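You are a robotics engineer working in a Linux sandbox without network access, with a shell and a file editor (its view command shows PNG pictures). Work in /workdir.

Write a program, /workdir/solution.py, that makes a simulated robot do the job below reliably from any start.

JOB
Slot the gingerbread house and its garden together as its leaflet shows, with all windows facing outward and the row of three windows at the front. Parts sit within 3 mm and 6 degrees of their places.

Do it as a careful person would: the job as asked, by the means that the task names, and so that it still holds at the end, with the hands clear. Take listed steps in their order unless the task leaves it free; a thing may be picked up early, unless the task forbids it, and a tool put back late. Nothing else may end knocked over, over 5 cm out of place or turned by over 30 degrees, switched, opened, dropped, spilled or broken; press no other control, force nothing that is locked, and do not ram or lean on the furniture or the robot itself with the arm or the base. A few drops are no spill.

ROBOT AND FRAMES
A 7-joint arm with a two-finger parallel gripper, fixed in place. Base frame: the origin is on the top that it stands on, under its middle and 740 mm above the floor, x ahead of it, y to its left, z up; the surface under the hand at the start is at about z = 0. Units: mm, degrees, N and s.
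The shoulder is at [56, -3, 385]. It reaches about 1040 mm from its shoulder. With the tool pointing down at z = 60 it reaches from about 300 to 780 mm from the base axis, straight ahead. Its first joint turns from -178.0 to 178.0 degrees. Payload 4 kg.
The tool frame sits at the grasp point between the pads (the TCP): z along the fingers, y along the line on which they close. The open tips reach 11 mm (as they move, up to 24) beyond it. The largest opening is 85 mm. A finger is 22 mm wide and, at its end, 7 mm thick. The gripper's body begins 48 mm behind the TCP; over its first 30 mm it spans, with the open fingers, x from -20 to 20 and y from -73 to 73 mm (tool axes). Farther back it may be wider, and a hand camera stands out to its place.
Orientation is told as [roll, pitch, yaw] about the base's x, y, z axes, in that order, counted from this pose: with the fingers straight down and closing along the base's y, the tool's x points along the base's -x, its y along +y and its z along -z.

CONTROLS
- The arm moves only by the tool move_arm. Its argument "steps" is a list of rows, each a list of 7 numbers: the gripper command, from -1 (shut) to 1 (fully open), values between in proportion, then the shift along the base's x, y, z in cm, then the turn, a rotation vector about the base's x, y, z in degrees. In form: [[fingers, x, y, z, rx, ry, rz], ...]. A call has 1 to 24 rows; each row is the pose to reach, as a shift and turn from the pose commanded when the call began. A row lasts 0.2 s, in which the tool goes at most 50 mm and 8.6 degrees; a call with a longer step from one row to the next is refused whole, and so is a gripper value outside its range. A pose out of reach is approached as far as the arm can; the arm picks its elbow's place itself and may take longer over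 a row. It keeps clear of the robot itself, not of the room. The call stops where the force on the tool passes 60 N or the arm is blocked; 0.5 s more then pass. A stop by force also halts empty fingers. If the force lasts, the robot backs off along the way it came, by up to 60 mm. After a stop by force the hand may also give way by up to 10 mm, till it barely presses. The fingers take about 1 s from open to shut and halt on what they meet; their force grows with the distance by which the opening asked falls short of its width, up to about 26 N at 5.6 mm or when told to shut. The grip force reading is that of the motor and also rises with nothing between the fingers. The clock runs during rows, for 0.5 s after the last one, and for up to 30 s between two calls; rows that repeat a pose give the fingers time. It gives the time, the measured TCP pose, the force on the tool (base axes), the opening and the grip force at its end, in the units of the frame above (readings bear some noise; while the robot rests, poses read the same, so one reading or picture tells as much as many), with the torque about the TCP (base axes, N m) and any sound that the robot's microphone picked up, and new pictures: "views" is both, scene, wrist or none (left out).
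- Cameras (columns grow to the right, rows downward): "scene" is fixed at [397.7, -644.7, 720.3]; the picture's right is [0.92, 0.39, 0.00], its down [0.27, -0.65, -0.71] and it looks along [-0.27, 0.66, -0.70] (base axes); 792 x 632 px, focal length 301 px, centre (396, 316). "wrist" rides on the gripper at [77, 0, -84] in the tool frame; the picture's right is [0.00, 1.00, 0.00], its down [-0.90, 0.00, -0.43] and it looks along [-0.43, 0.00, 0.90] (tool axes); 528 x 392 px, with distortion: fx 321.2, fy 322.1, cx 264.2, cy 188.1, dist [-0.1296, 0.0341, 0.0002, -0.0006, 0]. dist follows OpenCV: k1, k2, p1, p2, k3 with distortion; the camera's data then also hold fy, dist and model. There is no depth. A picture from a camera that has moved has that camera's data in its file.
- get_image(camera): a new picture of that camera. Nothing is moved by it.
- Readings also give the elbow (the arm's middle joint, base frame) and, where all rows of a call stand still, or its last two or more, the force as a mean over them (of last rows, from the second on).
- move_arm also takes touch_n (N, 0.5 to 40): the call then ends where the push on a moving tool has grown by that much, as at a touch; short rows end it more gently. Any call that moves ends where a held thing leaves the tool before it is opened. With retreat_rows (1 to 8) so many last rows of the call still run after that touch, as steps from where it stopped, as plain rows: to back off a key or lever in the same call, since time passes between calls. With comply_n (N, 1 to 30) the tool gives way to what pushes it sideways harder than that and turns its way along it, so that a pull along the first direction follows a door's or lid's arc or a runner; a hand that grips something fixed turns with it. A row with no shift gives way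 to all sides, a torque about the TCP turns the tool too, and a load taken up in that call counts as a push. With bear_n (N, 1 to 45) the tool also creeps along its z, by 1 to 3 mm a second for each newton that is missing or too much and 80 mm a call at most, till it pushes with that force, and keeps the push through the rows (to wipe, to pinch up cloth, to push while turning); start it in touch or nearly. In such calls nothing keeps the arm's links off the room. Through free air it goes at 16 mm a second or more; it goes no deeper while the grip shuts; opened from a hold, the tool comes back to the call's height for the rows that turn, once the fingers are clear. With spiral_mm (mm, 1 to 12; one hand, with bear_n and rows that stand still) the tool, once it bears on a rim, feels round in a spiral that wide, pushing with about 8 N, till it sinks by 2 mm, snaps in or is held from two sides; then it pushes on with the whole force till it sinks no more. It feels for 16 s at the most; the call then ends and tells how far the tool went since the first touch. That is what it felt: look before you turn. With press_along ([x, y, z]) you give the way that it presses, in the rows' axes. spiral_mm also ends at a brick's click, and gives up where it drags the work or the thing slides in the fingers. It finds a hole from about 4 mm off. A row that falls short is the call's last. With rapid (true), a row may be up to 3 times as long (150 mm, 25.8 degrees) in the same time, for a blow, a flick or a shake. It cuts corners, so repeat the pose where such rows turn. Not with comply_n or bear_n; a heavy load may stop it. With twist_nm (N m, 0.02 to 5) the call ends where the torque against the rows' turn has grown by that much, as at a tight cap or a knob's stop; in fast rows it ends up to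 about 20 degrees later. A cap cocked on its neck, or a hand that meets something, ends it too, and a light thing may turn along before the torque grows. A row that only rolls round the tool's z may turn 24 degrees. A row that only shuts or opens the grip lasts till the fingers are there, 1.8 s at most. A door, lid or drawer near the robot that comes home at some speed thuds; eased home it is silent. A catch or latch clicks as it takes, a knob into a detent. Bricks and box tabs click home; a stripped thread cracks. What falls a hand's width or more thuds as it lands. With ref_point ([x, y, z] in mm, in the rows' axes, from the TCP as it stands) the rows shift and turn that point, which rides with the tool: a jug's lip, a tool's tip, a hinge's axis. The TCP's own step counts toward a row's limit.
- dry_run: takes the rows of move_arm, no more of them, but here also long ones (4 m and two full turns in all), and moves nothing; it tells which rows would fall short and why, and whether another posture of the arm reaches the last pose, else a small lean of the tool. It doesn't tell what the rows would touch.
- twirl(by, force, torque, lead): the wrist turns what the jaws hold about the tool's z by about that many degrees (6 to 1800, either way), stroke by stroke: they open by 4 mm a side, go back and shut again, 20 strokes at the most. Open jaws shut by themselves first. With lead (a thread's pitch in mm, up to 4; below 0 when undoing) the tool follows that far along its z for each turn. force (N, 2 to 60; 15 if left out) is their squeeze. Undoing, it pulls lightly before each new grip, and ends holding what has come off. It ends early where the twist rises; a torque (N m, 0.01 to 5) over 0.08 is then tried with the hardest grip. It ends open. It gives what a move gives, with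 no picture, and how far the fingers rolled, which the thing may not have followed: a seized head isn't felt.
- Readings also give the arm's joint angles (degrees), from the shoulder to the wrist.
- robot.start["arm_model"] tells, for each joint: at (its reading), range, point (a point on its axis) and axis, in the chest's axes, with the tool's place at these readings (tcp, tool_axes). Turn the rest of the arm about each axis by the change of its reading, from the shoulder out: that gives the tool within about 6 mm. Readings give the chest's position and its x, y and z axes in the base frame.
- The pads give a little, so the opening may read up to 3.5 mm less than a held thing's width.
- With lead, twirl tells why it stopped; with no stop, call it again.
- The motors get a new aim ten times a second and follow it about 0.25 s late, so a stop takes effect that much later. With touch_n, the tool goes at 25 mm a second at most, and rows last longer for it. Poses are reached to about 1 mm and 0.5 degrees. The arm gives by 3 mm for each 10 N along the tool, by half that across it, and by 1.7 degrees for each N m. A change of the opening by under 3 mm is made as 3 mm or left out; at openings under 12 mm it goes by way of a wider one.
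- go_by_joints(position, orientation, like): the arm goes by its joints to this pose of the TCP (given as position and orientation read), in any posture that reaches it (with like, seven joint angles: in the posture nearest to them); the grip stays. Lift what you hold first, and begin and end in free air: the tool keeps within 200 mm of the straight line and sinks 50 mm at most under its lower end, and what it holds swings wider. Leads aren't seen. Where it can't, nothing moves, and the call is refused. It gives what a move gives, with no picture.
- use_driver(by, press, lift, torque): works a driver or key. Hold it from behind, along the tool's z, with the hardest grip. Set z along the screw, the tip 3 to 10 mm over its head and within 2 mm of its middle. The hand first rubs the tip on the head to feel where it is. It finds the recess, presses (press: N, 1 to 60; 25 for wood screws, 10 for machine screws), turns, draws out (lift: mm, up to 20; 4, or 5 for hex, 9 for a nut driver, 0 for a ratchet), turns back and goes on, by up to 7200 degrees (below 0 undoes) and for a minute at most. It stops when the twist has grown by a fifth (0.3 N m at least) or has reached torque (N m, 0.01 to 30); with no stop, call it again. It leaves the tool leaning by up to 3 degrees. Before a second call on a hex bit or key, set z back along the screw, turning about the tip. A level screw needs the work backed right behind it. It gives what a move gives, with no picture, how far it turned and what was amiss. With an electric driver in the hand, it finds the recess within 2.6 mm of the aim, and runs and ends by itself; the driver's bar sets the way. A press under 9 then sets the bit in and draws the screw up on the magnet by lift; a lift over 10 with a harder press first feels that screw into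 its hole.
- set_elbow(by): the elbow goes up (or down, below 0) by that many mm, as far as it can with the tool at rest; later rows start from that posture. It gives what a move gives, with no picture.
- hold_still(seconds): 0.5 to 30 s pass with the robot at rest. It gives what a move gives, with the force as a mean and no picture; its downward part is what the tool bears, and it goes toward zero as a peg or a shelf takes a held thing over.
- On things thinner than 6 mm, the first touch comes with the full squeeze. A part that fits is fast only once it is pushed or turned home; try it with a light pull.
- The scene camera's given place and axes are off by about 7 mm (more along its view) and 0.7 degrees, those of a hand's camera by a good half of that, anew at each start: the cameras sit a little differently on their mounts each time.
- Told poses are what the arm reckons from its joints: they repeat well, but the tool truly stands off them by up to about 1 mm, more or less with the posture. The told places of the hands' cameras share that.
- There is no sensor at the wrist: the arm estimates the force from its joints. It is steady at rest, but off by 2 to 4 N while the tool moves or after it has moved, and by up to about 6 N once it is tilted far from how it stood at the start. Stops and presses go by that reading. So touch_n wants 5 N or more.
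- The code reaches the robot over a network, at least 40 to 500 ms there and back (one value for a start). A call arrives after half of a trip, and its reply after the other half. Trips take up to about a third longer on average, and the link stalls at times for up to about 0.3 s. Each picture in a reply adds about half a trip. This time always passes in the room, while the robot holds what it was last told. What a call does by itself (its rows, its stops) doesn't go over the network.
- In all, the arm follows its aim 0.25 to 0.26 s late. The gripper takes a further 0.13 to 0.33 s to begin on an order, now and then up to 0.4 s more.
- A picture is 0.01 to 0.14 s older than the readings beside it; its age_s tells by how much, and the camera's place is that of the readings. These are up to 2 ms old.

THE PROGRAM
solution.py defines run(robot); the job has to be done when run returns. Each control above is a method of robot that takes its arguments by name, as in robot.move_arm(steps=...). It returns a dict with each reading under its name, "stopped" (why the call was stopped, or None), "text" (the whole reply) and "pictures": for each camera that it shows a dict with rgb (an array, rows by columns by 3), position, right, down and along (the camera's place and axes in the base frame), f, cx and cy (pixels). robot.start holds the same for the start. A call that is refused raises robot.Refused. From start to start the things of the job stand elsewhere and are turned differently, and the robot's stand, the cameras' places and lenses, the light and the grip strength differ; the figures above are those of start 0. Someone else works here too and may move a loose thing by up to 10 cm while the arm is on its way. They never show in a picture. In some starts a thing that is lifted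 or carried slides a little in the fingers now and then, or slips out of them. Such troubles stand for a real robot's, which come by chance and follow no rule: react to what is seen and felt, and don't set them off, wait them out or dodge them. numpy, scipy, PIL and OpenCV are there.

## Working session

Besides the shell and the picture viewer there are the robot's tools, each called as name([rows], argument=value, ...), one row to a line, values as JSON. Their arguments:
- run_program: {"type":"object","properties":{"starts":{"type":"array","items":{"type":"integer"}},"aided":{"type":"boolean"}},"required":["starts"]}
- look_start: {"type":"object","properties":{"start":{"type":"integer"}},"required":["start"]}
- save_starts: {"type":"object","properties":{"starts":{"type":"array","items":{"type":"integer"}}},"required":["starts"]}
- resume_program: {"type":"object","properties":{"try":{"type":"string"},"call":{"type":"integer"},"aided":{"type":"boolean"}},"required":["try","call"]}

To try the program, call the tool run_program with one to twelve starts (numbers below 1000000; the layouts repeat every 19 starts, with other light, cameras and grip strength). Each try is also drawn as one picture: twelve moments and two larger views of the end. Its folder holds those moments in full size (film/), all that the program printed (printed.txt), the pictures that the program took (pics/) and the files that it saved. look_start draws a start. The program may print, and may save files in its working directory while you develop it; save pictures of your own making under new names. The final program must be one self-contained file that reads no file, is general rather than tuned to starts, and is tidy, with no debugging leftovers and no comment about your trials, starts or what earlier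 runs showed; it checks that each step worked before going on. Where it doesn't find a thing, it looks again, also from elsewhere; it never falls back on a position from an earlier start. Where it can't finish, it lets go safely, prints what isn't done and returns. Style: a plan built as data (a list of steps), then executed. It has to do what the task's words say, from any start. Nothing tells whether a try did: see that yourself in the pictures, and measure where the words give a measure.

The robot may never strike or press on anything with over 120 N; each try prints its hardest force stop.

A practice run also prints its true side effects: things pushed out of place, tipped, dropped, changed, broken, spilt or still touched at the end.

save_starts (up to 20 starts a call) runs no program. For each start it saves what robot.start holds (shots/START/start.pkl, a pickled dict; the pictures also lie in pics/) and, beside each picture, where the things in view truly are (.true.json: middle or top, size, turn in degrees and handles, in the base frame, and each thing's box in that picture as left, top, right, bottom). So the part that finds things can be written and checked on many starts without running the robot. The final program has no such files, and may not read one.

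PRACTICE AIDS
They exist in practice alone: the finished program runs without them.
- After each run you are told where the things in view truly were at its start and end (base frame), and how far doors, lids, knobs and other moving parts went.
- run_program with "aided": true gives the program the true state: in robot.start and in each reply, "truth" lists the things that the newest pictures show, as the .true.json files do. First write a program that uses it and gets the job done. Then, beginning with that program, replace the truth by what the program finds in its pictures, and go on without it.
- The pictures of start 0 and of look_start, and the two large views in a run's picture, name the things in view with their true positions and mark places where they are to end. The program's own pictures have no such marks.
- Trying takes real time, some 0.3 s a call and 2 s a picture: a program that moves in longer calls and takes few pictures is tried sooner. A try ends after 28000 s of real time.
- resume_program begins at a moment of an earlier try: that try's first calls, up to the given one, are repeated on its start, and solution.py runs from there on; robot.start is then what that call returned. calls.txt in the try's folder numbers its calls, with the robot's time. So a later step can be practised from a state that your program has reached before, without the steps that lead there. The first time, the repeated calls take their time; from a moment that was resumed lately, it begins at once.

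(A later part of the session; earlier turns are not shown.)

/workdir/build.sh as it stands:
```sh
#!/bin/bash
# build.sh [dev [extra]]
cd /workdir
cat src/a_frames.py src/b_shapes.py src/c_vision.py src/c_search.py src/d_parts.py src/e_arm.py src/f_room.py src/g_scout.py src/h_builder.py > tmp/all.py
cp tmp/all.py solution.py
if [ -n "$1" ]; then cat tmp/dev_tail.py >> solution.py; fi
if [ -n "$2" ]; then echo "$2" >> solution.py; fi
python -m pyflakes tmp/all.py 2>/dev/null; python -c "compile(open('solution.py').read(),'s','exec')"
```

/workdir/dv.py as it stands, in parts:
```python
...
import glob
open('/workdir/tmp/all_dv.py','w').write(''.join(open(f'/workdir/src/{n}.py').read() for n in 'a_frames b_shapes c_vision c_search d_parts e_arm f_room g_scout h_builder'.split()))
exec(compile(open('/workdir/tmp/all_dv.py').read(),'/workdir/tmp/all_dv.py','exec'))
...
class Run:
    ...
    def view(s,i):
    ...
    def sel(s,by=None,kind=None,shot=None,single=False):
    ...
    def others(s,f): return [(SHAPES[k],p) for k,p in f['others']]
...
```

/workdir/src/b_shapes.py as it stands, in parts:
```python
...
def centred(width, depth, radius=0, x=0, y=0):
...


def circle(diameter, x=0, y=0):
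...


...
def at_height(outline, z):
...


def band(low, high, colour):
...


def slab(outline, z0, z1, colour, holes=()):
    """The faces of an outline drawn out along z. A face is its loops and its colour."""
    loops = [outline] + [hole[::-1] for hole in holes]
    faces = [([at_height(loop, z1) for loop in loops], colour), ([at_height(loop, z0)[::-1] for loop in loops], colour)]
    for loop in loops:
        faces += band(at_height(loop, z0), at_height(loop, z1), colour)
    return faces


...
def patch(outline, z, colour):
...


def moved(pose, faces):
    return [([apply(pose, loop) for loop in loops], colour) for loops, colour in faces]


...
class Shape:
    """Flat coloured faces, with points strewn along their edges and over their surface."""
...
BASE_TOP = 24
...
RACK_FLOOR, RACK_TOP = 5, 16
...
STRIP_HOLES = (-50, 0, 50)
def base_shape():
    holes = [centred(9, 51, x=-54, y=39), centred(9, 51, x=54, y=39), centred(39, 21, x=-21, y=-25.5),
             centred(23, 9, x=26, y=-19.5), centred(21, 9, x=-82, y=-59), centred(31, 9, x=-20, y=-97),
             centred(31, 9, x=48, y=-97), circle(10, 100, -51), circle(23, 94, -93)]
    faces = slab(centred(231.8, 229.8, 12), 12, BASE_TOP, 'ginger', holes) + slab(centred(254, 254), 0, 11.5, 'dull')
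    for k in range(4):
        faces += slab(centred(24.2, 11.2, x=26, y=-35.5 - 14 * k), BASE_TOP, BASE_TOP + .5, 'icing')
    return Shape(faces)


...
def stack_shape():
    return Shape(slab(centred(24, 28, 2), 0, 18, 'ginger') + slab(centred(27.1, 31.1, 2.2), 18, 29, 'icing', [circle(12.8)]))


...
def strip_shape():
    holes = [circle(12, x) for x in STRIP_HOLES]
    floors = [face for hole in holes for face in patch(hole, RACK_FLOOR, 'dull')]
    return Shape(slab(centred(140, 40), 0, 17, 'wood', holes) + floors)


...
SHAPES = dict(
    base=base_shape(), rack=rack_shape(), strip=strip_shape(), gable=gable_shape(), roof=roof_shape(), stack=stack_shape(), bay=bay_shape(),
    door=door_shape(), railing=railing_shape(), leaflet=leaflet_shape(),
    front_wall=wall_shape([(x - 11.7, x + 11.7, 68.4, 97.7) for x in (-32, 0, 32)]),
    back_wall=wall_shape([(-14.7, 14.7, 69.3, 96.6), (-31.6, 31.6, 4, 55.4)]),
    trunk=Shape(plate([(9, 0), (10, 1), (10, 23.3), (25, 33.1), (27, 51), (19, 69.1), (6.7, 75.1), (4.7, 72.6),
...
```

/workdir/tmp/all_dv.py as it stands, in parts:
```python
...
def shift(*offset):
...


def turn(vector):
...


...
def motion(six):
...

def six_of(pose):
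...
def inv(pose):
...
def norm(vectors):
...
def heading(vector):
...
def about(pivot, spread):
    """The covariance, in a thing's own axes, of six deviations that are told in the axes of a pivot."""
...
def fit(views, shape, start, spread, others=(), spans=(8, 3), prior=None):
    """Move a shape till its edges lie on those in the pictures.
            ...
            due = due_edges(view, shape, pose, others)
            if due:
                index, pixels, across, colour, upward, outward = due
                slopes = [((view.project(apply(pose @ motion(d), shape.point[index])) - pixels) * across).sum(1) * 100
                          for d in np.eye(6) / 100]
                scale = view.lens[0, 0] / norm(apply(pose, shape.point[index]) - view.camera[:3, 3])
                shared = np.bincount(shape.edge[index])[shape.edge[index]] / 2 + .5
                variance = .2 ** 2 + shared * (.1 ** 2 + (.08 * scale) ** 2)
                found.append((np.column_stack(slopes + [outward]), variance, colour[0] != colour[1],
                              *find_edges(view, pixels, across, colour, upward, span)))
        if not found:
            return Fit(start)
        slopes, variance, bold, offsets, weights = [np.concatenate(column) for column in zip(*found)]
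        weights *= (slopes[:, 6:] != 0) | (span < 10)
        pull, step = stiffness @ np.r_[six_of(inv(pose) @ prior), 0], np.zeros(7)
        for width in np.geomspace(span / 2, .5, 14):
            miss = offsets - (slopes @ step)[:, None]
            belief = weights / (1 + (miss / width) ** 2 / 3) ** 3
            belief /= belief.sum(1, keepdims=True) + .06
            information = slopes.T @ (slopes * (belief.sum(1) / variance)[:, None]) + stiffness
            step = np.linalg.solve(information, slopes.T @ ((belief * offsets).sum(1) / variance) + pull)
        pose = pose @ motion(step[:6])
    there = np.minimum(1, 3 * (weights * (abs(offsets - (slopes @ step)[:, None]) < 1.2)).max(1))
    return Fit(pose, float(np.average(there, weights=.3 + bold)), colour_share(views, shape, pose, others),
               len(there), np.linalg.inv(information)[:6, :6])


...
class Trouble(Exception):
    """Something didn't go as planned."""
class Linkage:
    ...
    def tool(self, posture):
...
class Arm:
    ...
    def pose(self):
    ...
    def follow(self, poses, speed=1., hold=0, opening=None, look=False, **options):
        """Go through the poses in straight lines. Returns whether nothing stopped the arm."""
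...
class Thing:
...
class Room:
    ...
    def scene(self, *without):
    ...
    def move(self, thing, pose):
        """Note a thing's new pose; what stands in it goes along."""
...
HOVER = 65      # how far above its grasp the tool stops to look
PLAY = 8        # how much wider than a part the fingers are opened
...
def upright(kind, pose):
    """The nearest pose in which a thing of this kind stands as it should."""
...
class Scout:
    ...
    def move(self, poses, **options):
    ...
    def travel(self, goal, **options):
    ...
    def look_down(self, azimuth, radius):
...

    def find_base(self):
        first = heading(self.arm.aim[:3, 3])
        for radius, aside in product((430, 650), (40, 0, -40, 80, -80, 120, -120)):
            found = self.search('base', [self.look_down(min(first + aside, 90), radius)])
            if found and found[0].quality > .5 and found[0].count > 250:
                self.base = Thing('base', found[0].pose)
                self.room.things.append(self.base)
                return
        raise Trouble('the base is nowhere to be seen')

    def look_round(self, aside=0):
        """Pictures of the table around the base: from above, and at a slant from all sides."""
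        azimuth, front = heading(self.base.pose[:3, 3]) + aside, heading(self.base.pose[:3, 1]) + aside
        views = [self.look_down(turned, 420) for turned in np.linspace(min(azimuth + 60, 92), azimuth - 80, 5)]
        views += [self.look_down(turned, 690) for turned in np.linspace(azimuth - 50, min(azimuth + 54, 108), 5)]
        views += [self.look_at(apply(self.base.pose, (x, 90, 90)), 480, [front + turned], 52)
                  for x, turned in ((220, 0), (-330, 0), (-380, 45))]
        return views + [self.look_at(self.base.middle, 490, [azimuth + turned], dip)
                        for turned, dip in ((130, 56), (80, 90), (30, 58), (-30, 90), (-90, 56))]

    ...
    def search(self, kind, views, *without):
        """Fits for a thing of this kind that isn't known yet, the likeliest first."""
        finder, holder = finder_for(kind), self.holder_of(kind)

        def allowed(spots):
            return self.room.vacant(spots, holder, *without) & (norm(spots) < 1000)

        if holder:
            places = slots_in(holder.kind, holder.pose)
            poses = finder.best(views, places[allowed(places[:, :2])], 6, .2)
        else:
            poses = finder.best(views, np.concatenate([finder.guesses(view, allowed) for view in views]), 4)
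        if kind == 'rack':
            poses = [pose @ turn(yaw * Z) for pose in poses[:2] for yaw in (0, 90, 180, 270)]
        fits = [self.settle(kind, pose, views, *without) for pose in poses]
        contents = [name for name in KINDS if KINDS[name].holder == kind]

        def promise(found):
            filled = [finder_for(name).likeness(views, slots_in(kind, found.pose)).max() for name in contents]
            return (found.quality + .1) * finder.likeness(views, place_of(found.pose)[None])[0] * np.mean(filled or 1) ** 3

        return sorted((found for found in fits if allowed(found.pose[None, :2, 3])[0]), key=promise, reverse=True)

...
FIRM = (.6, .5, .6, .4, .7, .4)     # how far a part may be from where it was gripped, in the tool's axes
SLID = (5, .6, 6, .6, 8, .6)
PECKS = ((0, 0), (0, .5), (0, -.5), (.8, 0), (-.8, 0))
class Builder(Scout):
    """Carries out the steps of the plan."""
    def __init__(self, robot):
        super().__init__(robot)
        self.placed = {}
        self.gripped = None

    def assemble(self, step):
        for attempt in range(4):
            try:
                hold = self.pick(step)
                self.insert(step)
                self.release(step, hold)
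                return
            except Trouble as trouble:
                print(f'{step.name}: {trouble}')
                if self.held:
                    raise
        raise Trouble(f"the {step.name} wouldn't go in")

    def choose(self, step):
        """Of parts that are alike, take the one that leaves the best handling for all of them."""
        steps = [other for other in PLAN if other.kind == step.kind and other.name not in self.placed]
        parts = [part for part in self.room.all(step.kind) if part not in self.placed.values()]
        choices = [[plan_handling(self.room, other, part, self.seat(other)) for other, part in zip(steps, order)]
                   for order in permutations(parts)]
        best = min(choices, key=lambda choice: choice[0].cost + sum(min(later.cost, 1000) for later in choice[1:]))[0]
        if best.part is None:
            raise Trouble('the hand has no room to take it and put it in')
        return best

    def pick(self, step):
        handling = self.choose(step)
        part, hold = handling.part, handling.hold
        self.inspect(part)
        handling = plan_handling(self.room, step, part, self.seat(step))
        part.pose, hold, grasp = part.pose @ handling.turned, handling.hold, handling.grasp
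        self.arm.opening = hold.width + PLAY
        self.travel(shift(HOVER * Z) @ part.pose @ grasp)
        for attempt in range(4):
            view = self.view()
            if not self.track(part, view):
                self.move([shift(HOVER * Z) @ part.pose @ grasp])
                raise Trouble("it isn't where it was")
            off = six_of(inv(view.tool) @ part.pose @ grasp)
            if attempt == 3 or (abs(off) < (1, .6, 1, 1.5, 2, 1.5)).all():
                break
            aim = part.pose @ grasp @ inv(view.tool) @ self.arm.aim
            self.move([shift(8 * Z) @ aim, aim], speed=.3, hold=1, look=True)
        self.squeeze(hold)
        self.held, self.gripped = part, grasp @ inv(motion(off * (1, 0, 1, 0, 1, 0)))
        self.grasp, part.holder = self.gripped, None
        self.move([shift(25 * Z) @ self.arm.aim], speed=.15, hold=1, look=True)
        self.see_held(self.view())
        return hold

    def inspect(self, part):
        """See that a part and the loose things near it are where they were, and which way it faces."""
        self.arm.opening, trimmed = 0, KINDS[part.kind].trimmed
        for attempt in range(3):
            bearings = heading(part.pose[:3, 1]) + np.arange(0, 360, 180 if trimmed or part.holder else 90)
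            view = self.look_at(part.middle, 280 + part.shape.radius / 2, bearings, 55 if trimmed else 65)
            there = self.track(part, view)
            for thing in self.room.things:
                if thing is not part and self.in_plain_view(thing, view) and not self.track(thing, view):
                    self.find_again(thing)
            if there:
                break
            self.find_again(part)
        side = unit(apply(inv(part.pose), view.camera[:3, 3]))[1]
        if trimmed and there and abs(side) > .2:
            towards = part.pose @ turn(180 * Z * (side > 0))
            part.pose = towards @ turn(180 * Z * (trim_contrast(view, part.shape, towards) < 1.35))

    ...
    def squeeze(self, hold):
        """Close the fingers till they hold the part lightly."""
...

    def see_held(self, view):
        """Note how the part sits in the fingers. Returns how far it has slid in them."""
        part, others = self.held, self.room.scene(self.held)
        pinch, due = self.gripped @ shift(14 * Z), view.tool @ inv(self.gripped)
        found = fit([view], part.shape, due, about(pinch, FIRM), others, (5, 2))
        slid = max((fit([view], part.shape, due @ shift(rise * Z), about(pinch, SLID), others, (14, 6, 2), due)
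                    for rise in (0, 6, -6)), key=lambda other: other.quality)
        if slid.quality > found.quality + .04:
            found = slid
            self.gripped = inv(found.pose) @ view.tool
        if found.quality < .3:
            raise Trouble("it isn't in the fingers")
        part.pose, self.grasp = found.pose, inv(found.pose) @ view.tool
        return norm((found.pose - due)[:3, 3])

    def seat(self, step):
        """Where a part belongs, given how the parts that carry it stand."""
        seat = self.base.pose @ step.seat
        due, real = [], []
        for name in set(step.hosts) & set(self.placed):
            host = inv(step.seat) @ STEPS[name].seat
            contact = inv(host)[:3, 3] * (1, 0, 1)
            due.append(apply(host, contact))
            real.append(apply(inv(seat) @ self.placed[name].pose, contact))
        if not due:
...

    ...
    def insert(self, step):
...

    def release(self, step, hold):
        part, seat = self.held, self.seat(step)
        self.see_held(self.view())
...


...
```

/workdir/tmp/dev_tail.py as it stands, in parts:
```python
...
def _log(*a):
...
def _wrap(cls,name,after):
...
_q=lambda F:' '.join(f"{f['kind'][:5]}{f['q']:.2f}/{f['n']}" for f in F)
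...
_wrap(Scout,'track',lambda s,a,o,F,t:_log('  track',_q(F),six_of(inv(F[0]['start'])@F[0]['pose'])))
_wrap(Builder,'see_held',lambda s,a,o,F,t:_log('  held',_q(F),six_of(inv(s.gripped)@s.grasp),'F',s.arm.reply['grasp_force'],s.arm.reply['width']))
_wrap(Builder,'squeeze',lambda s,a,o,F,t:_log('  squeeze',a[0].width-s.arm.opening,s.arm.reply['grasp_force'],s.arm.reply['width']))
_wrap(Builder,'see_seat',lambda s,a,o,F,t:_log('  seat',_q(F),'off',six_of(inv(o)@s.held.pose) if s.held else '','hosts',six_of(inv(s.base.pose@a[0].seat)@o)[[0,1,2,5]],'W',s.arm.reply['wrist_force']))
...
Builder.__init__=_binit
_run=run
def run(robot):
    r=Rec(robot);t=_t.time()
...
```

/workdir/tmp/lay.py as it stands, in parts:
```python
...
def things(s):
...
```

```bash
cd /workdir; cp -r src tmp/src_ctx5a; python - <<'E'
import re
def sub(f,a,b):
    s=open(f).read();assert s.count(a)==1,(f,a,s.count(a));open(f,'w').write(s.replace(a,b))
f='src/b_shapes.py'
sub(f,"    dull=(","    hollow=((-180, 180), (0, 1), (0, .45)),\n    dull=(")
sub(f,'''def slab(outline, z0, z1, colour, holes=()):
    """The faces of an outline drawn out along z. A face is its loops and its colour."""''','''def slab(outline, z0, z1, colour, holes=(), lining=None):
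    """The faces of an outline drawn out along z. A face is its loops and its colour."""''')
sub(f,'''        faces += band(at_height(loop, z0), at_height(loop, z1), colour)
''','''        faces += band(at_height(loop, z0), at_height(loop, z1), colour if loop is outline else lining or colour)
''')
sub(f,'''def moved(pose, faces):''','''def pitted(outline, z0, z1, colour, holes, floor):
    """A slab with holes that are dark inside."""
    return slab(outline, z0, z1, colour, holes, 'hollow') + [face for hole in holes for face in patch(hole, floor, 'hollow')]


def moved(pose, faces):''')
sub(f,"faces = slab(centred(231.8, 229.8, 12), 12, BASE_TOP, 'ginger', holes) + ","faces = pitted(centred(231.8, 229.8, 12), 12, BASE_TOP, 'ginger', holes, 12) + ")
sub(f,"slab(centred(27.1, 31.1, 2.2), 18, 29, 'icing', [circle(12.8)]))","pitted(centred(27.1, 31.1, 2.2), 18, 29, 'icing', [circle(12.8)], 18.1))")
sub(f,'''    holes = [circle(12, x) for x in STRIP_HOLES]
    floors = [face for hole in holes for face in patch(hole, RACK_FLOOR, 'dull')]
    return Shape(slab(centred(140, 40), 0, 17, 'wood', holes) + floors)''','''    return Shape(pitted(centred(140, 40), 0, 17, 'wood', [circle(12, x) for x in STRIP_HOLES], RACK_FLOOR))''')
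E
cat > tmp/v1.py <<'E'
exec(open('dv.py').read())
R=Run('017_start1')
for kind,shots in (('bay',range(24,42)),('door',range(47,60))):
    g=None
    for sh in shots:
        f=R.sel('see_held',shot=sh)[0];v=R.view(sh)
        if g is None: g=inv(f['start'])@v.tool
        pinch,due=g@shift(14*Z),v.tool@inv(g);o=R.others(f)
        a=fit([v],SHAPES[kind],due,about(pinch,FIRM),o,(5,2))
        S=[fit([v],SHAPES[kind],due@shift(r*Z),about(pinch,SLID),o,(14,6,2),due) for r in (0,6,-6)]
        b=max(S,key=lambda f:f.quality)
        print(sh,f'{a.quality:.2f}/{a.count}',six_of(inv(due)@a.pose),f'{b.quality:.2f}/{b.count}',six_of(inv(due)@b.pose))
E
python tmp/v1.py
```

```text
24 0.96/105 [-0.19  0.35  0.35 -0.21 -0.07  0.45] 0.98/105 [-0.26  0.37  0.46 -0.19 -0.1   0.49]
25 0.92/103 [-0.24  0.35  0.41 -0.12 -0.04  0.3 ] 0.92/103 [-0.32  0.37  0.54 -0.13 -0.08  0.37]
26 0.90/103 [-0.27  0.43  0.41 -0.11  0.02  0.28] 0.82/106 [-2.79  0.67  2.13 -0.01  1.4   0.3 ]
27 0.85/103 [-0.46  0.34  0.55 -0.16  0.17  0.15] 0.83/104 [-0.64  0.36  0.82 -0.18  0.13  0.26]
28 0.87/102 [-0.44  0.38  0.4  -0.09  0.34  0.23] 0.82/105 [-0.53  0.41  0.56 -0.13  0.27  0.39]
29 0.87/102 [-0.44  0.34  0.45 -0.12  0.29  0.24] 0.85/104 [-0.53  0.36  0.6  -0.15  0.24  0.33]
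30 0.85/102 [-0.47  0.28  0.48 -0.21  0.32  0.24] 0.82/105 [-0.59  0.28  0.65 -0.26  0.3   0.34]
31 0.86/102 [-0.39  0.36  0.46 -0.1   0.18  0.22] 0.85/104 [-0.49  0.39  0.67 -0.13  0.05  0.32]
32 0.85/95 [ 2.31  0.46  1.75  0.28 -4.57  0.31] 0.95/96 [ 1.62  0.46  2.96  0.36 -5.14 -0.11]
33 0.89/96 [ 2.44  0.43  1.72  0.5  -4.7   0.1 ] 0.93/98 [ 1.72  0.52  3.16  0.53 -5.55 -0.1 ]
34 0.64/102 [-0.61  0.95  3.03  0.5  -2.53  0.39] 0.85/99 [ 1.73  0.47  3.24  0.37 -5.69 -0.11]
35 0.66/102 [-1.29  0.33  3.28 -0.39 -2.02  0.27] 0.89/97 [ 1.83  0.57  3.2   0.4  -5.85 -0.07]
36 0.42/104 [-2.75  1.19  2.92  0.4  -0.59  0.26] 0.91/99 [ 1.61  0.37  3.38  0.36 -5.75 -0.36]
37 0.73/100 [ 2.41  0.43  1.59  0.63 -4.43 -0.05] 0.88/99 [ 1.73  0.57  3.2   0.62 -5.72 -0.26]
38 0.52/104 [-2.41  0.81  2.87 -0.   -0.91  0.3 ] 0.88/98 [ 1.77  0.44  3.15  0.46 -5.7  -0.35]
39 0.63/102 [-0.82  0.53  3.07 -0.17 -2.36  0.32] 0.80/98 [-1.97  0.67  5.2   0.01 -3.42 -0.13]
40 0.70/85 [ 1.04  0.76  2.16  0.65 -3.5   0.11] 0.70/91 [ 1.07  0.72  2.61  0.98 -3.88 -0.1 ]
41 0.61/80 [ 0.39  0.66  2.16  0.51 -2.51 -0.03] 0.39/83 [-4.7   1.01  4.24  0.45  2.73  0.69]
47 0.99/46 [-1.07 -0.23 -0.09  0.26  0.56 -0.1 ] 1.00/45 [-1.7  -0.15 -1.48  0.37 -0.13 -0.14]
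48 0.96/46 [-0.9  -0.22 -0.07  0.21  0.35  0.03] 0.97/40 [-1.96 -0.03 -2.49  0.31 -0.91 -0.25]
49 0.96/45 [-1.01 -0.39 -0.18 -0.08  0.5   0.07] 0.96/39 [-2.23 -0.01 -3.42  0.22 -1.57  0.37]
50 0.91/47 [-1.23 -0.46 -0.08  0.57  1.    0.39] 0.92/47 [-2.73  0.79 -4.78  1.17 -2.57 -0.26]
51 0.95/47 [-0.78  0.01 -0.02  0.49  0.25 -0.02] 0.93/47 [-2.72  0.63 -4.51  0.97 -2.23 -0.39]
52 0.99/46 [-0.82 -0.19  0.01  0.29  0.36 -0.06] 1.00/40 [-2.09 -0.17 -3.05  0.16 -1.41  0.29]
53 0.93/46 [-1.03 -0.38 -0.18  0.16  0.5   0.28] 0.97/41 [-1.63 -0.46 -0.92  0.31  0.66  0.12]
54 0.99/46 [-0.88 -0.19 -0.    0.33  0.42 -0.04] 1.00/40 [-2.1  -0.12 -3.02  0.18 -1.37  0.24]
55 0.99/40 [-0.78 -0.38  0.04  0.02  0.34  0.01] 1.00/39 [-1.8  -0.33 -2.5  -0.1  -1.18  0.23]
56 0.96/46 [-1.13  0.15 -0.04  0.73  0.48 -0.22] 1.00/31 [-2.23 -0.05 -3.19  0.26 -1.61  0.14]
57 0.93/49 [ 0.69 -0.78  0.4   0.09 -0.74 -0.13] 0.96/44 [-2.38 -0.17 -2.46  0.28 -0.65 -0.19]
58 0.96/39 [-1.25 -0.71  0.11 -0.23  0.69  0.03] 0.96/40 [-1.93 -0.52 -1.22  0.03  0.16  0.14]
59 0.85/47 [-1.37 -0.83 -0.11 -0.53  0.52  0.07] 1.00/40 [-2.6  -0.75 -3.2  -0.62 -1.3   0.22]
```

```bash
cd /workdir; cat > tmp/sub.py <<'E'
def sub(f,a,b):
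    f='/workdir/src/'+f+'.py' if '/' not in f else f
    s=open(f).read();assert s.count(a)==1,(f,a,s.count(a));open(f,'w').write(s.replace(a,b))
def between(f,a,b,new):
    f='/workdir/src/'+f+'.py' if '/' not in f else f
    s=open(f).read();assert s.count(a)==1,(f,a,s.count(a));i=s.index(a);j=s.index(b,i+1);open(f,'w').write(s[:i]+new+s[j:])
E
python - <<'E'
exec(open('/workdir/tmp/sub.py').read())
sub('g_scout',"        if kind == 'rack':\n","        if kind in ('base', 'rack'):\n")
between('g_scout',"    def find_base(self):","    def look_round",'''    def find_base(self):
        first = heading(self.arm.aim[:3, 3])
        for radius, aside in product((430, 650), (40, 0, -40, 80, -80, 120, -120)):
            found = self.search('base', [self.look_down(min(first + aside, 90), radius)])
            if found and found[0].quality > .3:
                middle = found[0].pose[:3, 3]
                found = self.search('base', [self.look_down(heading(middle), norm(middle))])
                if found and found[0].quality > .5 and found[0].count > 250:
                    self.base = Thing('base', found[0].pose)
                    self.room.things.append(self.base)
                    return
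        raise Trouble('the base is nowhere to be seen')

''')
sub('c_vision',"found.append((np.column_stack(slopes + [outward]), variance, colour[0] != colour[1],","found.append((np.column_stack(slopes + [outward]), variance, (.3 + (colour[0] != colour[1])) / shared ** .5,")
sub('c_vision',"slopes, variance, bold, offsets","slopes, variance, worth, offsets")
sub('c_vision',"weights=.3 + bold","weights=worth")
E
cat > tmp/v1.py <<'E'
exec(open('dv.py').read())
R=Run('017_start1')
STILL=(.15,.3,.15,.25,.15,.25)
for kind,shots in (('bay',range(24,42)),('door',range(47,70))):
    g=None
    for sh in shots:
        f=R.sel('see_held',shot=sh)[0];v=R.view(sh);o=R.others(f);S=SHAPES[kind]
        if g is None:
            g=inv(f['start'])@v.tool;a=fit([v],S,f['start'],about(g@shift(14*Z),FIRM),o,(5,2));g=inv(a.pose)@v.tool;q=a.quality
        pinch,due=g@shift(14*Z),v.tool@inv(g)
        a=fit([v],S,due,about(pinch,STILL),o,(2,2))
        t=time.time()
        SS=[fit([v],S,due@shift(r*Z)@pinch@turn(p*Y)@inv(pinch),about(pinch,SLID),o,(10,4,2),due) for r in (0,4,-4) for p in (0,-5,5)]
        b=max(SS,key=lambda f:f.quality)
        print(sh,f'{a.quality:.2f}/{a.count}',six_of(inv(due)@a.pose),f'{b.quality:.2f}/{b.count}',six_of(inv(due)@b.pose),round(time.time()-t,2))
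        if b.quality>a.quality+.12: g=inv(b.pose)@v.tool;print('  SLID')
E
python tmp/v1.py
```

```text
24 0.96/105 [-0.01  0.01  0.01  0.    0.    0.05] 0.97/105 [-0.06  0.03  0.11  0.02 -0.04  0.08] 0.14
25 0.84/105 [-0.02  0.02  0.03  0.05  0.02 -0.  ] 0.87/103 [-0.12  0.03  0.16  0.08  0.02 -0.04] 0.22
26 0.83/105 [-0.04  0.09  0.04  0.06  0.04 -0.01] 0.82/105 [-0.2   0.11  0.23  0.07  0.07  0.02] 0.22
27 0.79/105 [-0.12  0.03  0.08  0.02  0.16 -0.05] 0.81/105 [-0.46  0.02  0.55 -0.    0.09 -0.09] 0.23
28 0.80/105 [-0.14  0.06  0.05  0.03  0.21  0.02] 0.80/105 [-0.33  0.09  0.2   0.08  0.37  0.05] 0.22
29 0.81/105 [-0.12  0.03  0.06  0.02  0.16  0.01] 0.81/105 [-0.36  0.04  0.26  0.07  0.34  0.01] 0.23
30 0.79/105 [-0.14 -0.02  0.07 -0.04  0.19  0.01] 0.84/105 [-0.42 -0.03  0.51 -0.09 -0.01 -0.02] 0.22
31 0.80/105 [-0.11  0.04  0.06  0.05  0.17 -0.01] 0.81/104 [-0.31  0.05  0.24  0.09  0.33 -0.02] 0.22
32 0.19/102 [ 0.45  0.06  0.46  0.07 -0.09  0.25] 0.88/98 [ 1.89  0.21  2.55  0.42 -5.11  0.04] 0.23
  SLID
33 0.87/99 [ 0.12  0.04  0.02  0.14 -0.23  0.06] 0.89/98 [ 0.08  0.09  0.25  0.21 -0.41  0.04] 0.23
34 0.81/99 [ 0.14  0.01  0.03  0.02 -0.3   0.06] 0.84/98 [ 0.11  0.08  0.37 -0.02 -0.68  0.28] 0.21
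35 0.80/99 [ 0.17  0.06  0.01  0.1  -0.34 -0.04] 0.88/98 [ 0.16  0.04  0.33  0.2  -0.72 -0.4 ] 0.21
36 0.79/99 [ 0.13 -0.04  0.04  0.04 -0.31 -0.01] 0.87/98 [-0.02 -0.1   0.53  0.08 -0.62 -0.42] 0.21
37 0.80/99 [ 0.15  0.03  0.01  0.13 -0.32 -0.04] 0.83/99 [ 0.12  0.09  0.32  0.23 -0.64 -0.18] 0.21
38 0.80/99 [ 0.16  0.    0.02  0.08 -0.33 -0.05] 0.87/98 [ 0.13 -0.    0.36  0.14 -0.69 -0.34] 0.21
39 0.79/99 [ 0.13 -0.06  0.03  0.02 -0.29 -0.01] 0.83/98 [ 0.04 -0.08  0.41  0.16 -0.56 -0.42] 0.22
40 0.75/100 [-0.26  0.25  0.    0.17  0.03 -0.05] 0.78/85 [-1.17  0.32  1.04  0.4   0.31 -0.4 ] 0.23
41 0.72/84 [-0.1   0.24 -0.01  0.16  0.01  0.07] 0.89/79 [-1.46  0.43  1.07  0.36  0.76 -0.14] 0.22
  SLID
47 0.98/46 [-0.03  0.03 -0.02  0.09  0.02 -0.02] 1.00/45 [-0.36  0.08 -0.71  0.22 -0.24 -0.02] 0.11
48 0.92/46 [ 0.08  0.07  0.01  0.05 -0.07  0.05] 0.97/45 [-1.15  0.11 -3.21 -0.05 -2.02  0.29] 0.19
49 0.90/40 [-0.12 -0.32 -0.14 -0.21  0.18  0.06] 0.92/48 [-1.64  0.65 -4.25  0.69 -2.41  0.48] 0.18
50 0.97/40 [-0.09 -0.25 -0.11 -0.08  0.13 -0.02] 0.93/46 [ 0.44  0.59  1.52  1.36  1.27 -0.07] 0.18
51 0.97/46 [ 0.14  0.24  0.02  0.22 -0.12  0.04] 0.93/47 [-1.7   0.81 -4.58  0.61 -2.78 -0.42] 0.17
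52 0.98/46 [ 0.11  0.07  0.01  0.09 -0.09  0.01] 1.00/39 [-0.68  0.04 -2.14  0.01 -1.43  0.4 ] 0.19
53 0.98/40 [-0.11 -0.28 -0.12 -0.09  0.15  0.09] 1.00/40 [-0.22 -0.22  0.1   0.17  0.72  0.11] 0.18
54 0.98/46 [ 0.09  0.08  0.01  0.1  -0.07  0.02] 1.00/38 [ 0.12 -0.65  1.39 -0.17  1.69  0.35] 0.18
55 0.98/46 [ 0.1  -0.05  0.   -0.04 -0.07  0.03] 1.00/39 [-0.35 -0.08 -1.38 -0.2  -1.04  0.21] 0.2
56 0.94/46 [-0.08  0.35  0.05  0.44 -0.   -0.07] 0.97/40 [ 0.4   0.4  -2.42  0.39 -3.11 -0.16] 0.18
57 0.95/46 [-0.23 -0.    0.06  0.11  0.09 -0.04] 0.92/46 [ 2.39 -0.57  2.27  0.   -0.19 -0.17] 0.18
58 0.94/45 [-0.24 -0.2   0.07 -0.13  0.1  -0.  ] 0.94/40 [-0.47 -0.32 -0.17 -0.11  0.17  0.24] 0.19
59 1.00/45 [-0.2  -0.45  0.1  -0.42  0.06  0.05] 1.00/40 [-1.38 -0.54 -2.74 -0.8  -1.6   0.38] 0.19
60 1.00/39 [-0.25 -0.43  0.07 -0.33  0.12  0.07] 1.00/40 [-1.44 -0.46 -2.82 -0.61 -1.56  0.52] 0.18
61 0.97/39 [-0.46 -0.19  0.26 -0.22  0.13  0.06] 0.98/44 [-0.4  -0.49  0.74 -0.32  0.57  0.72] 0.19
62 0.43/46 [ 0.09 -0.11 -0.11 -0.11  0.01  0.02] 1.00/37 [-1.79 -0.01  0.85 -0.18  0.98  0.18] 0.18
  SLID
63 0.39/39 [-0.08 -0.06 -0.02 -0.09  0.06  0.05] 1.00/37 [-2.77  0.    0.2  -0.23  1.24  0.16] 0.18
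  SLID
64 0.21/37 [ 0.06 -0.31 -0.03 -0.16 -0.01  0.05] 1.00/33 [-2.01 -0.4   5.26 -0.28  3.1   0.27] 0.18
  SLID
65 1.00/32 [-0.05 -0.15  0.18 -0.03 -0.09 -0.03] 1.00/38 [ 2.83 -0.48  7.75  0.48  3.45 -0.12] 0.17
66 1.00/33 [ 0.01 -0.11  0.19 -0.04 -0.13 -0.06] 0.96/41 [ 2.7  -0.45  7.41  0.45  3.35  0.01] 0.16
67 0.97/33 [-0.06  0.03  0.21  0.07 -0.13  0.04] 1.00/38 [ 2.66 -0.29  7.11  0.56  3.    0.12] 0.17
68 1.00/27 [ 0.04 -0.02  0.23 -0.07 -0.17 -0.01] 1.00/41 [ 2.62 -0.36  7.05  0.42  2.99  0.14] 0.17
69 1.00/34 [-0.01  0.3   0.23  0.36 -0.15 -0.04] 1.00/40 [2.41 0.   6.79 1.05 3.01 0.26] 0.17
```

```bash
cd /workdir; python - <<'E'
exec(open('/workdir/tmp/sub.py').read())
f='h_builder'
sub(f,"SLID = (5,","STILL = (.15, .3, .15, .25, .15, .25)\nSLID = (5,")
between(f,"    def assemble(self, step):","    def choose",'''    def assemble(self, step):
        for attempt in range(3):
            try:
                self.pick(step)
                self.insert(step)
                self.release(step)
                return
            except Trouble as trouble:
                print(f'{step.name}: {trouble}')
                if self.held:
                    self.put_back()
        raise Trouble(f"the {step.name} wouldn't go in")

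''')
sub(f,"        self.gripped = None\n","        self.hold = self.origin = None\n")
between(f,"        self.squeeze(hold)\n","    def inspect",'''        self.squeeze(hold)
        self.held, self.hold, self.origin = part, hold, Thing(part.kind, upright(part.kind, part.pose), part.holder)
        self.grasp, part.holder = grasp @ inv(motion(off * (1, 0, 1, 0, 1, 0))), None
        self.move([shift(25 * Z) @ self.arm.aim], speed=.15, hold=1, look=True)
        view = self.view()
        self.grasp = inv(self.fit_held(view, FIRM, (5, 2)).pose) @ view.tool
        self.see_held(view)

    def put_back(self):
        part = self.held
        self.move([shift(30 * Z) @ self.arm.aim], speed=.2)
        self.travel(shift(40 * Z) @ self.origin.pose @ self.grasp)
        self.move([self.origin.pose @ self.grasp], speed=.1)
        self.arm.follow([], hold=4, opening=self.hold.width + PLAY)
        part.pose, part.holder = self.origin.pose, self.origin.holder
        self.held = self.grasp = None
        self.move([shift(HOVER * Z) @ self.arm.aim], speed=.3)

''')
between(f,"    def see_held(self, view):","    def seat(self",'''    def fit_held(self, view, spread, spans, rise=0, swivel=0):
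        part, pinch, due = self.held, self.grasp @ shift(14 * Z), view.tool @ inv(self.grasp)
        start = due @ shift(rise * Z) @ pinch @ turn(swivel * Y) @ inv(pinch)
        return fit([view], part.shape, start, about(pinch, spread), self.room.scene(part), spans, due)

    def see_held(self, view):
        """Note how the part sits in the fingers. Returns whether it has slid in them."""
        found, slid = self.fit_held(view, STILL, (2, 2)), False
        if found.quality < .7:
            best = max((self.fit_held(view, SLID, (10, 4, 2), rise, swivel) for rise, swivel in product((0, 4, -4), (0, -5, 5))),
                       key=lambda other: other.quality)
            slid = best.quality > found.quality + .2
            if slid:
                found, self.grasp = best, inv(best.pose) @ view.tool
        if found.quality < .3:
            raise Trouble("it isn't in the fingers")
        self.held.pose = view.tool @ inv(self.grasp)
        return slid

''')
sub(f,"def release(self, step, hold):\n        part, seat = self.held, self.seat(step)","def release(self, step):\n        part, hold, seat = self.held, self.hold, self.seat(step)")
f='/workdir/tmp/dev_tail.py'
between(f,"_wrap(Builder,'see_held'","_wrap(Builder,'squeeze'","""_wrap(Builder,'see_held',lambda s,a,o,F,t:_log('  held',_q(F[:1]),six_of(inv(F[0]['start'])@F[0]['pose']),'F',s.arm.reply['grasp_force'],s.arm.reply['width'],*(['SLID' if o else 'best',round(max(f['q'] for f in F[1:]),2),six_of(inv(F[0]['start'])@max(F[1:],key=lambda f:f['q'])['pose'])] if len(F)>1 else [])))
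_wrap(Builder,'pick',lambda s,a,o,F,t:_log('  firm',[six_of(inv(f['start'])@f['pose']) for f in F if f['by']=='fit_held'][0]))
""")
sub(f,"_run=run\n","""_as=Builder.assemble
def _asm(s,step):
    if not set(step.hosts)<=set(s.placed): return
    try: _as(s,step)
    except Trouble as e: _log('SKIP',step.name,e);print('SKIP',step.name,e)
Builder.assemble=_asm
_run=run
""")
E
./build.sh dev
```

```text
(no output)
```

run_program(starts=[1,8,2,5], aided=true)

```text
start 1: the program ran to its end; ended at 2683 s after 1398 calls; force stops 0; side effects: none; picture: runs/018_start1/film.png
truly, at the start (base frame, mm): gingerbread base middle [454.0, -160.0, 12.0], turned 49.0 degrees; gingerbread gable middle [39.0, -328.0, 95.0], turned 47.0 degrees; gingerbread gable middle [146.0, -215.0, 95.0], turned 47.0 degrees; gingerbread front wall middle [106.0, -395.0, 60.0], turned 47.0 degrees; gingerbread back wall middle [216.0, -279.0, 60.0], turned 47.0 degrees; gingerbread roof middle [573.0, 61.0, 14.0], turned 45.0 degrees; chimney stack middle [641.0, -13.0, 15.0], turned 53.0 degrees; wafer chimney pot middle [691.0, 23.0, 15.0], turned -28.0 degrees; biscuit railing middle [212.0, -523.0, 24.0], turned 47.0 degrees; gingerbread roof middle [507.0, 157.0, 14.0], turned 50.0 degrees; chimney stack middle [709.0, -71.0, 15.0], turned -143.0 degrees; wafer chimney pot middle [722.0, 66.0, 15.0], turned 48.0 degrees; biscuit railing middle [281.0, -450.0, 24.0], turned 47.0 degrees; iced biscuit door middle [350.0, -377.0, 39.0], turned 47.0 degrees; gingerbread bay window middle [714.0, 140.0, 28.0], turned -160.0 degrees; tree trunk biscuit middle [189.0, -438.0, 43.0], turned 47.0 degrees
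truly, at the end (base frame, mm): gingerbread base middle [454.0, -160.0, 12.0], turned 49.0 degrees; gingerbread gable middle [388.0, -174.0, 102.0], turned 139.0 degrees; gingerbread gable middle [459.0, -93.0, 102.0], turned 139.0 degrees; gingerbread front wall middle [460.0, -165.0, 79.0], turned 49.0 degrees; gingerbread back wall middle [387.0, -101.0, 79.0], turned -131.0 degrees; gingerbread roof middle [573.0, 61.0, 14.0], turned 45.0 degrees; chimney stack middle [459.0, -93.0, 192.0], turned 50.0 degrees; wafer chimney pot middle [691.0, 23.0, 15.0], turned -28.0 degrees; biscuit railing middle [558.0, -186.0, 31.0], turned -130.0 degrees; gingerbread roof middle [393.0, -106.0, 161.0], turned -131.0 degrees; chimney stack middle [389.0, -174.0, 192.0], turned -131.0 degrees; wafer chimney pot middle [722.0, 67.0, 15.0], turned 49.0 degrees; biscuit railing middle [514.0, -237.0, 31.0], turned -131.0 degrees; iced biscuit door middle [485.0, -153.0, 46.0], turned 49.0 degrees; gingerbread bay window middle [459.0, -192.0, 40.0], turned 49.0 degrees; tree trunk biscuit middle [444.0, -260.0, 50.0], turned 49.0 degrees
right gable: it doesn't sit in its place
back wall: it doesn't sit in its place
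back wall: it isn't where it was
back wall: it isn't where it was
SKIP back wall the back wall wouldn't go in
front wall: it doesn't sit in its place
front wall: a front wall is nowhere to be seen
front wall: a front wall is nowhere to be seen
SKIP front wall the front wall wouldn't go in
back roof: it doesn't sit in its place
back roof: a roof is nowhere to be seen
back roof: a roof is nowhere to be seen
SKIP back roof the back roof wouldn't go in
front roof: a roof is nowhere to be seen
front roof: a roof is nowhere to be seen
front roof: a roof is nowhere to be seen
SKIP front roof the front roof wouldn't go in
left pot: it isn't in the fingers
left pot: it isn't in the fingers
left pot: it isn't in the fingers
SKIP left pot the left pot wouldn't go in
right pot: it isn't in the fingers
right pot: it isn't in the fingers
right pot: it isn't where it was
SKIP right pot the right pot wouldn't go in
pillar box: it isn't in the fingers
pillar box: it doesn't sit in its place
pillar box: it isn't where it was
SKIP pillar box the pillar box wouldn't go in
lamp post: it doesn't sit in its place
lamp post: a lamp is nowhere to be seen
lamp post: a lamp is nowhere to be seen
SKIP lamp post the lamp post wouldn't go in
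placed 10 calls 1377 pics 496 sim 2683.1 real 2739 cpu 133

start 8: the program ran to its end; ended at 1963 s after 866 calls; force stops 0; side effects: none; picture: runs/018_start8/film.png
truly, at the start (base frame, mm): gingerbread base middle [323.0, 290.0, 12.0], turned 82.0 degrees; gingerbread gable middle [283.0, -146.0, 95.0], turned 93.0 degrees; gingerbread gable middle [276.0, 10.0, 95.0], turned 93.0 degrees; gingerbread front wall middle [378.0, -143.0, 60.0], turned 93.0 degrees; gingerbread back wall middle [370.0, 17.0, 60.0], turned 93.0 degrees; gingerbread roof middle [428.0, 563.0, 14.0], turned -176.0 degrees; chimney stack middle [546.0, 250.0, 15.0], turned 33.0 degrees; wafer chimney pot middle [358.0, 463.0, 15.0], turned -4.0 degrees; biscuit railing middle [544.0, -156.0, 24.0], turned 93.0 degrees; gingerbread roof middle [236.0, 551.0, 14.0], turned 73.0 degrees; chimney stack middle [548.0, 471.0, 15.0], turned -171.0 degrees; wafer chimney pot middle [556.0, 591.0, 15.0], turned 154.0 degrees; biscuit railing middle [539.0, -56.0, 24.0], turned 93.0 degrees; iced biscuit door middle [534.0, 44.0, 39.0], turned 93.0 degrees; gingerbread bay window middle [399.0, 674.0, 28.0], turned -34.0 degrees; tree trunk biscuit middle [467.0, -114.0, 43.0], turned 93.0 degrees
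truly, at the end (base frame, mm): gingerbread base middle [323.0, 290.0, 12.0], turned 82.0 degrees; gingerbread gable middle [291.0, 350.0, 102.0], turned 172.0 degrees; gingerbread gable middle [276.0, 243.0, 102.0], turned -8.0 degrees; gingerbread front wall middle [331.0, 290.0, 79.0], turned 82.0 degrees; gingerbread back wall middle [236.0, 304.0, 79.0], turned -98.0 degrees; gingerbread roof middle [242.0, 302.0, 161.0], turned -98.0 degrees; chimney stack middle [290.0, 350.0, 192.0], turned 82.0 degrees; wafer chimney pot middle [358.0, 463.0, 15.0], turned -3.0 degrees; gingerbread roof middle [324.0, 290.0, 161.0], turned 82.0 degrees; chimney stack middle [275.0, 243.0, 192.0], turned 82.0 degrees; wafer chimney pot middle [556.0, 591.0, 15.0], turned 154.0 degrees; tree trunk biscuit middle [467.0, -114.0, 43.0], turned 93.0 degrees; tree crown biscuit middle [462.0, -4.0, 34.0], turned 93.0 degrees; liquorice lamp post middle [180.0, 688.0, 55.0], turned 92.0 degrees; marzipan post box middle [427.0, 370.0, 38.0], turned 168.0 degrees; sweet block middle [230.0, 690.0, 9.0], turned 93.0 degrees
bay window: it doesn't sit in its place
bay window: a bay is nowhere to be seen
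bay window: a bay is nowhere to be seen
SKIP bay window the bay window wouldn't go in
right gable: it doesn't sit in its place
front wall: it doesn't sit in its place
front wall: a front wall is nowhere to be seen
front wall: a front wall is nowhere to be seen
SKIP front wall the front wall wouldn't go in
left stack: it isn't where it was
left pot: it isn't where it was
left pot: it isn't where it was
left pot: it isn't where it was
SKIP left pot the left pot wouldn't go in
right pot: it isn't where it was
right pot: it isn't in the fingers
right pot: it isn't where it was
SKIP right pot the right pot wouldn't go in
trunk: the hand has no room to take it and put it in
trunk: the hand has no room to take it and put it in
trunk: the hand has no room to take it and put it in
SKIP trunk the trunk wouldn't go in
left railing: the hand has no room to take it and put it in
left railing: the hand has no room to take it and put it in
left railing: the hand has no room to take it and put it in
SKIP left railing the left railing wouldn't go in
right railing: the hand has no room to take it and put it in
right railing: the hand has no room to take it and put it in
right railing: the hand has no room to take it and put it in
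SKIP right railing the right railing wouldn't go in
lamp post: the fingers closed on nothing
lamp post: the fingers closed on nothing
lamp post: the fingers closed on nothing
SKIP lamp post the lamp post wouldn't go in
placed 9 calls 858 pics 308 sim 1963.0 real 1947 cpu 95

start 2: the program ran to its end; ended at 1655 s after 828 calls; force stops 0; side effects: none; picture: runs/018_start2/film.png
truly, at the start (base frame, mm): gingerbread base middle [410.0, -156.0, 12.0], turned 40.0 degrees; gingerbread gable middle [6.0, -352.0, 95.0], turned 49.0 degrees; gingerbread gable middle [108.0, -234.0, 95.0], turned 49.0 degrees; gingerbread front wall middle [76.0, -416.0, 60.0], turned 49.0 degrees; gingerbread back wall middle [181.0, -295.0, 60.0], turned 49.0 degrees; gingerbread roof middle [570.0, 52.0, 14.0], turned 45.0 degrees; chimney stack middle [669.0, -91.0, 15.0], turned 5.0 degrees; wafer chimney pot middle [767.0, 81.0, 15.0], turned 8.0 degrees; biscuit railing middle [188.0, -539.0, 24.0], turned 49.0 degrees; gingerbread roof middle [522.0, 141.0, 14.0], turned -137.0 degrees; chimney stack middle [624.0, -42.0, 15.0], turned -103.0 degrees; wafer chimney pot middle [757.0, -17.0, 15.0], turned 78.0 degrees; biscuit railing middle [254.0, -463.0, 24.0], turned 49.0 degrees; iced biscuit door middle [319.0, -388.0, 39.0], turned 49.0 degrees; gingerbread bay window middle [674.0, 32.0, 28.0], turned 91.0 degrees; tree trunk biscuit middle [161.0, -456.0, 43.0], turned 49.0 degrees
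truly, at the end (base frame, mm): gingerbread base middle [410.0, -156.0, 12.0], turned 40.0 degrees; gingerbread gable middle [425.0, -90.0, 102.0], turned 130.0 degrees; gingerbread gable middle [108.0, -234.0, 95.0], turned 49.0 degrees; gingerbread front wall middle [76.0, -416.0, 60.0], turned 49.0 degrees; gingerbread back wall middle [181.0, -295.0, 60.0], turned 49.0 degrees; gingerbread roof middle [570.0, 52.0, 14.0], turned 45.0 degrees; chimney stack middle [425.0, -90.0, 192.0], turned 41.0 degrees; wafer chimney pot middle [767.0, 81.0, 15.0], turned 8.0 degrees; biscuit railing middle [188.0, -539.0, 24.0], turned 49.0 degrees; gingerbread roof middle [522.0, 141.0, 14.0], turned -137.0 degrees; chimney stack middle [624.0, -42.0, 15.0], turned -103.0 degrees; wafer chimney pot middle [758.0, -17.0, 15.0], turned 77.0 degrees; biscuit railing middle [254.0, -463.0, 24.0], turned 49.0 degrees; iced biscuit door middle [442.0, -153.0, 46.0], turned 40.0 degrees; gingerbread bay window middle [410.0, -188.0, 40.0], turned 41.0 degrees; tree trunk biscuit middle [385.0, -253.0, 50.0], turned -139.0 degrees
left gable: it doesn't sit in its place
left gable: it doesn't sit in its place
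left gable: it doesn't sit in its place
SKIP left gable the left gable wouldn't go in
right pot: it isn't in the fingers
right pot: it isn't where it was
right pot: it isn't where it was
SKIP right pot the right pot wouldn't go in
left railing: it isn't where it was
left railing: it isn't where it was
left railing: it isn't where it was
SKIP left railing the left railing wouldn't go in
right railing: it isn't where it was
right railing: it isn't where it was
right railing: it isn't where it was
SKIP right railing the right railing wouldn't go in
pillar box: it isn't in the fingers
pillar box: a pillar box is nowhere to be seen
pillar box: a pillar box is nowhere to be seen
SKIP pillar box the pillar box wouldn't go in
lamp post: a pillar box is nowhere to be seen
lamp post: a pillar box is nowhere to be seen
lamp post: a pillar box is nowhere to be seen
SKIP lamp post the lamp post wouldn't go in
placed 6 calls 822 pics 298 sim 1654.4 real 1728 cpu 74

start 5: the program ran to its end; ended at 2013 s after 888 calls; force stops 0; side effects: none; picture: runs/018_start5/film.png
truly, at the start (base frame, mm): gingerbread base middle [124.0, 420.0, 12.0], turned 135.0 degrees; gingerbread gable middle [311.0, 34.0, 95.0], turned 133.0 degrees; gingerbread gable middle [204.0, 147.0, 95.0], turned 133.0 degrees; gingerbread front wall middle [381.0, 97.0, 60.0], turned 133.0 degrees; gingerbread back wall middle [271.0, 214.0, 60.0], turned 133.0 degrees; gingerbread roof middle [-52.0, 570.0, 14.0], turned 135.0 degrees; chimney stack middle [-114.0, 732.0, 15.0], turned -149.0 degrees; wafer chimney pot middle [-201.0, 600.0, 15.0], turned 173.0 degrees; biscuit railing middle [515.0, 196.0, 24.0], turned 133.0 degrees; gingerbread roof middle [-148.0, 498.0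, 14.0], turned 136.0 degrees; chimney stack middle [-4.0, 635.0, 15.0], turned 143.0 degrees; wafer chimney pot middle [-154.0, 615.0, 15.0], turned -169.0 degrees; biscuit railing middle [446.0, 269.0, 24.0], turned 133.0 degrees; iced biscuit door middle [377.0, 342.0, 39.0], turned 133.0 degrees; gingerbread bay window middle [0.0, 719.0, 28.0], turned -146.0 degrees; tree trunk biscuit middle [429.0, 177.0, 43.0], turned 133.0 degrees
truly, at the end (base frame, mm): gingerbread base middle [124.0, 420.0, 12.0], turned 135.0 degrees; gingerbread gable middle [134.0, 353.0, 102.0], turned -135.0 degrees; gingerbread gable middle [65.0, 413.0, 109.0], turned 44.0 degrees; gingerbread front wall middle [381.0, 97.0, 60.0], turned 133.0 degrees; gingerbread back wall middle [271.0, 214.0, 60.0], turned 133.0 degrees; gingerbread roof middle [-52.0, 570.0, 14.0], turned 135.0 degrees; chimney stack middle [134.0, 354.0, 192.0], turned 135.0 degrees; wafer chimney pot middle [-201.0, 600.0, 15.0], turned 173.0 degrees; biscuit railing middle [158.0, 522.0, 31.0], turned -45.0 degrees; gingerbread roof middle [-148.0, 498.0, 14.0], turned 136.0 degrees; chimney stack middle [-4.0, 635.0, 15.0], turned 143.0 degrees; wafer chimney pot middle [-154.0, 615.0, 15.0], turned -169.0 degrees; biscuit railing middle [206.0, 474.0, 31.0], turned -45.0 degrees; iced biscuit door middle [119.0, 451.0, 46.0], turned 135.0 degrees; gingerbread bay window middle [157.0, 423.0, 40.0], turned 135.0 degrees; tree trunk biscuit middle [224.0, 403.0, 50.0], turned 135.0 degrees
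right gable: it doesn't sit in its place
right gable: a gable is nowhere to be seen
right gable: a gable is nowhere to be seen
SKIP right gable the right gable wouldn't go in
left pot: it isn't in the fingers
left pot: it isn't in the fingers
left pot: it isn't where it was
SKIP left pot the left pot wouldn't go in
right railing: it isn't where it was
right railing: it isn't where it was
pillar box: it isn't in the fingers
pillar box: it isn't in the fingers
pillar box: it isn't in the fingers
SKIP pillar box the pillar box wouldn't go in
lamp post: it doesn't sit in its place
lamp post: a lamp is nowhere to be seen
lamp post: a lamp is nowhere to be seen
SKIP lamp post the lamp post wouldn't go in
placed 8 calls 862 pics 311 sim 2012.5 real 2074 cpu 77
```

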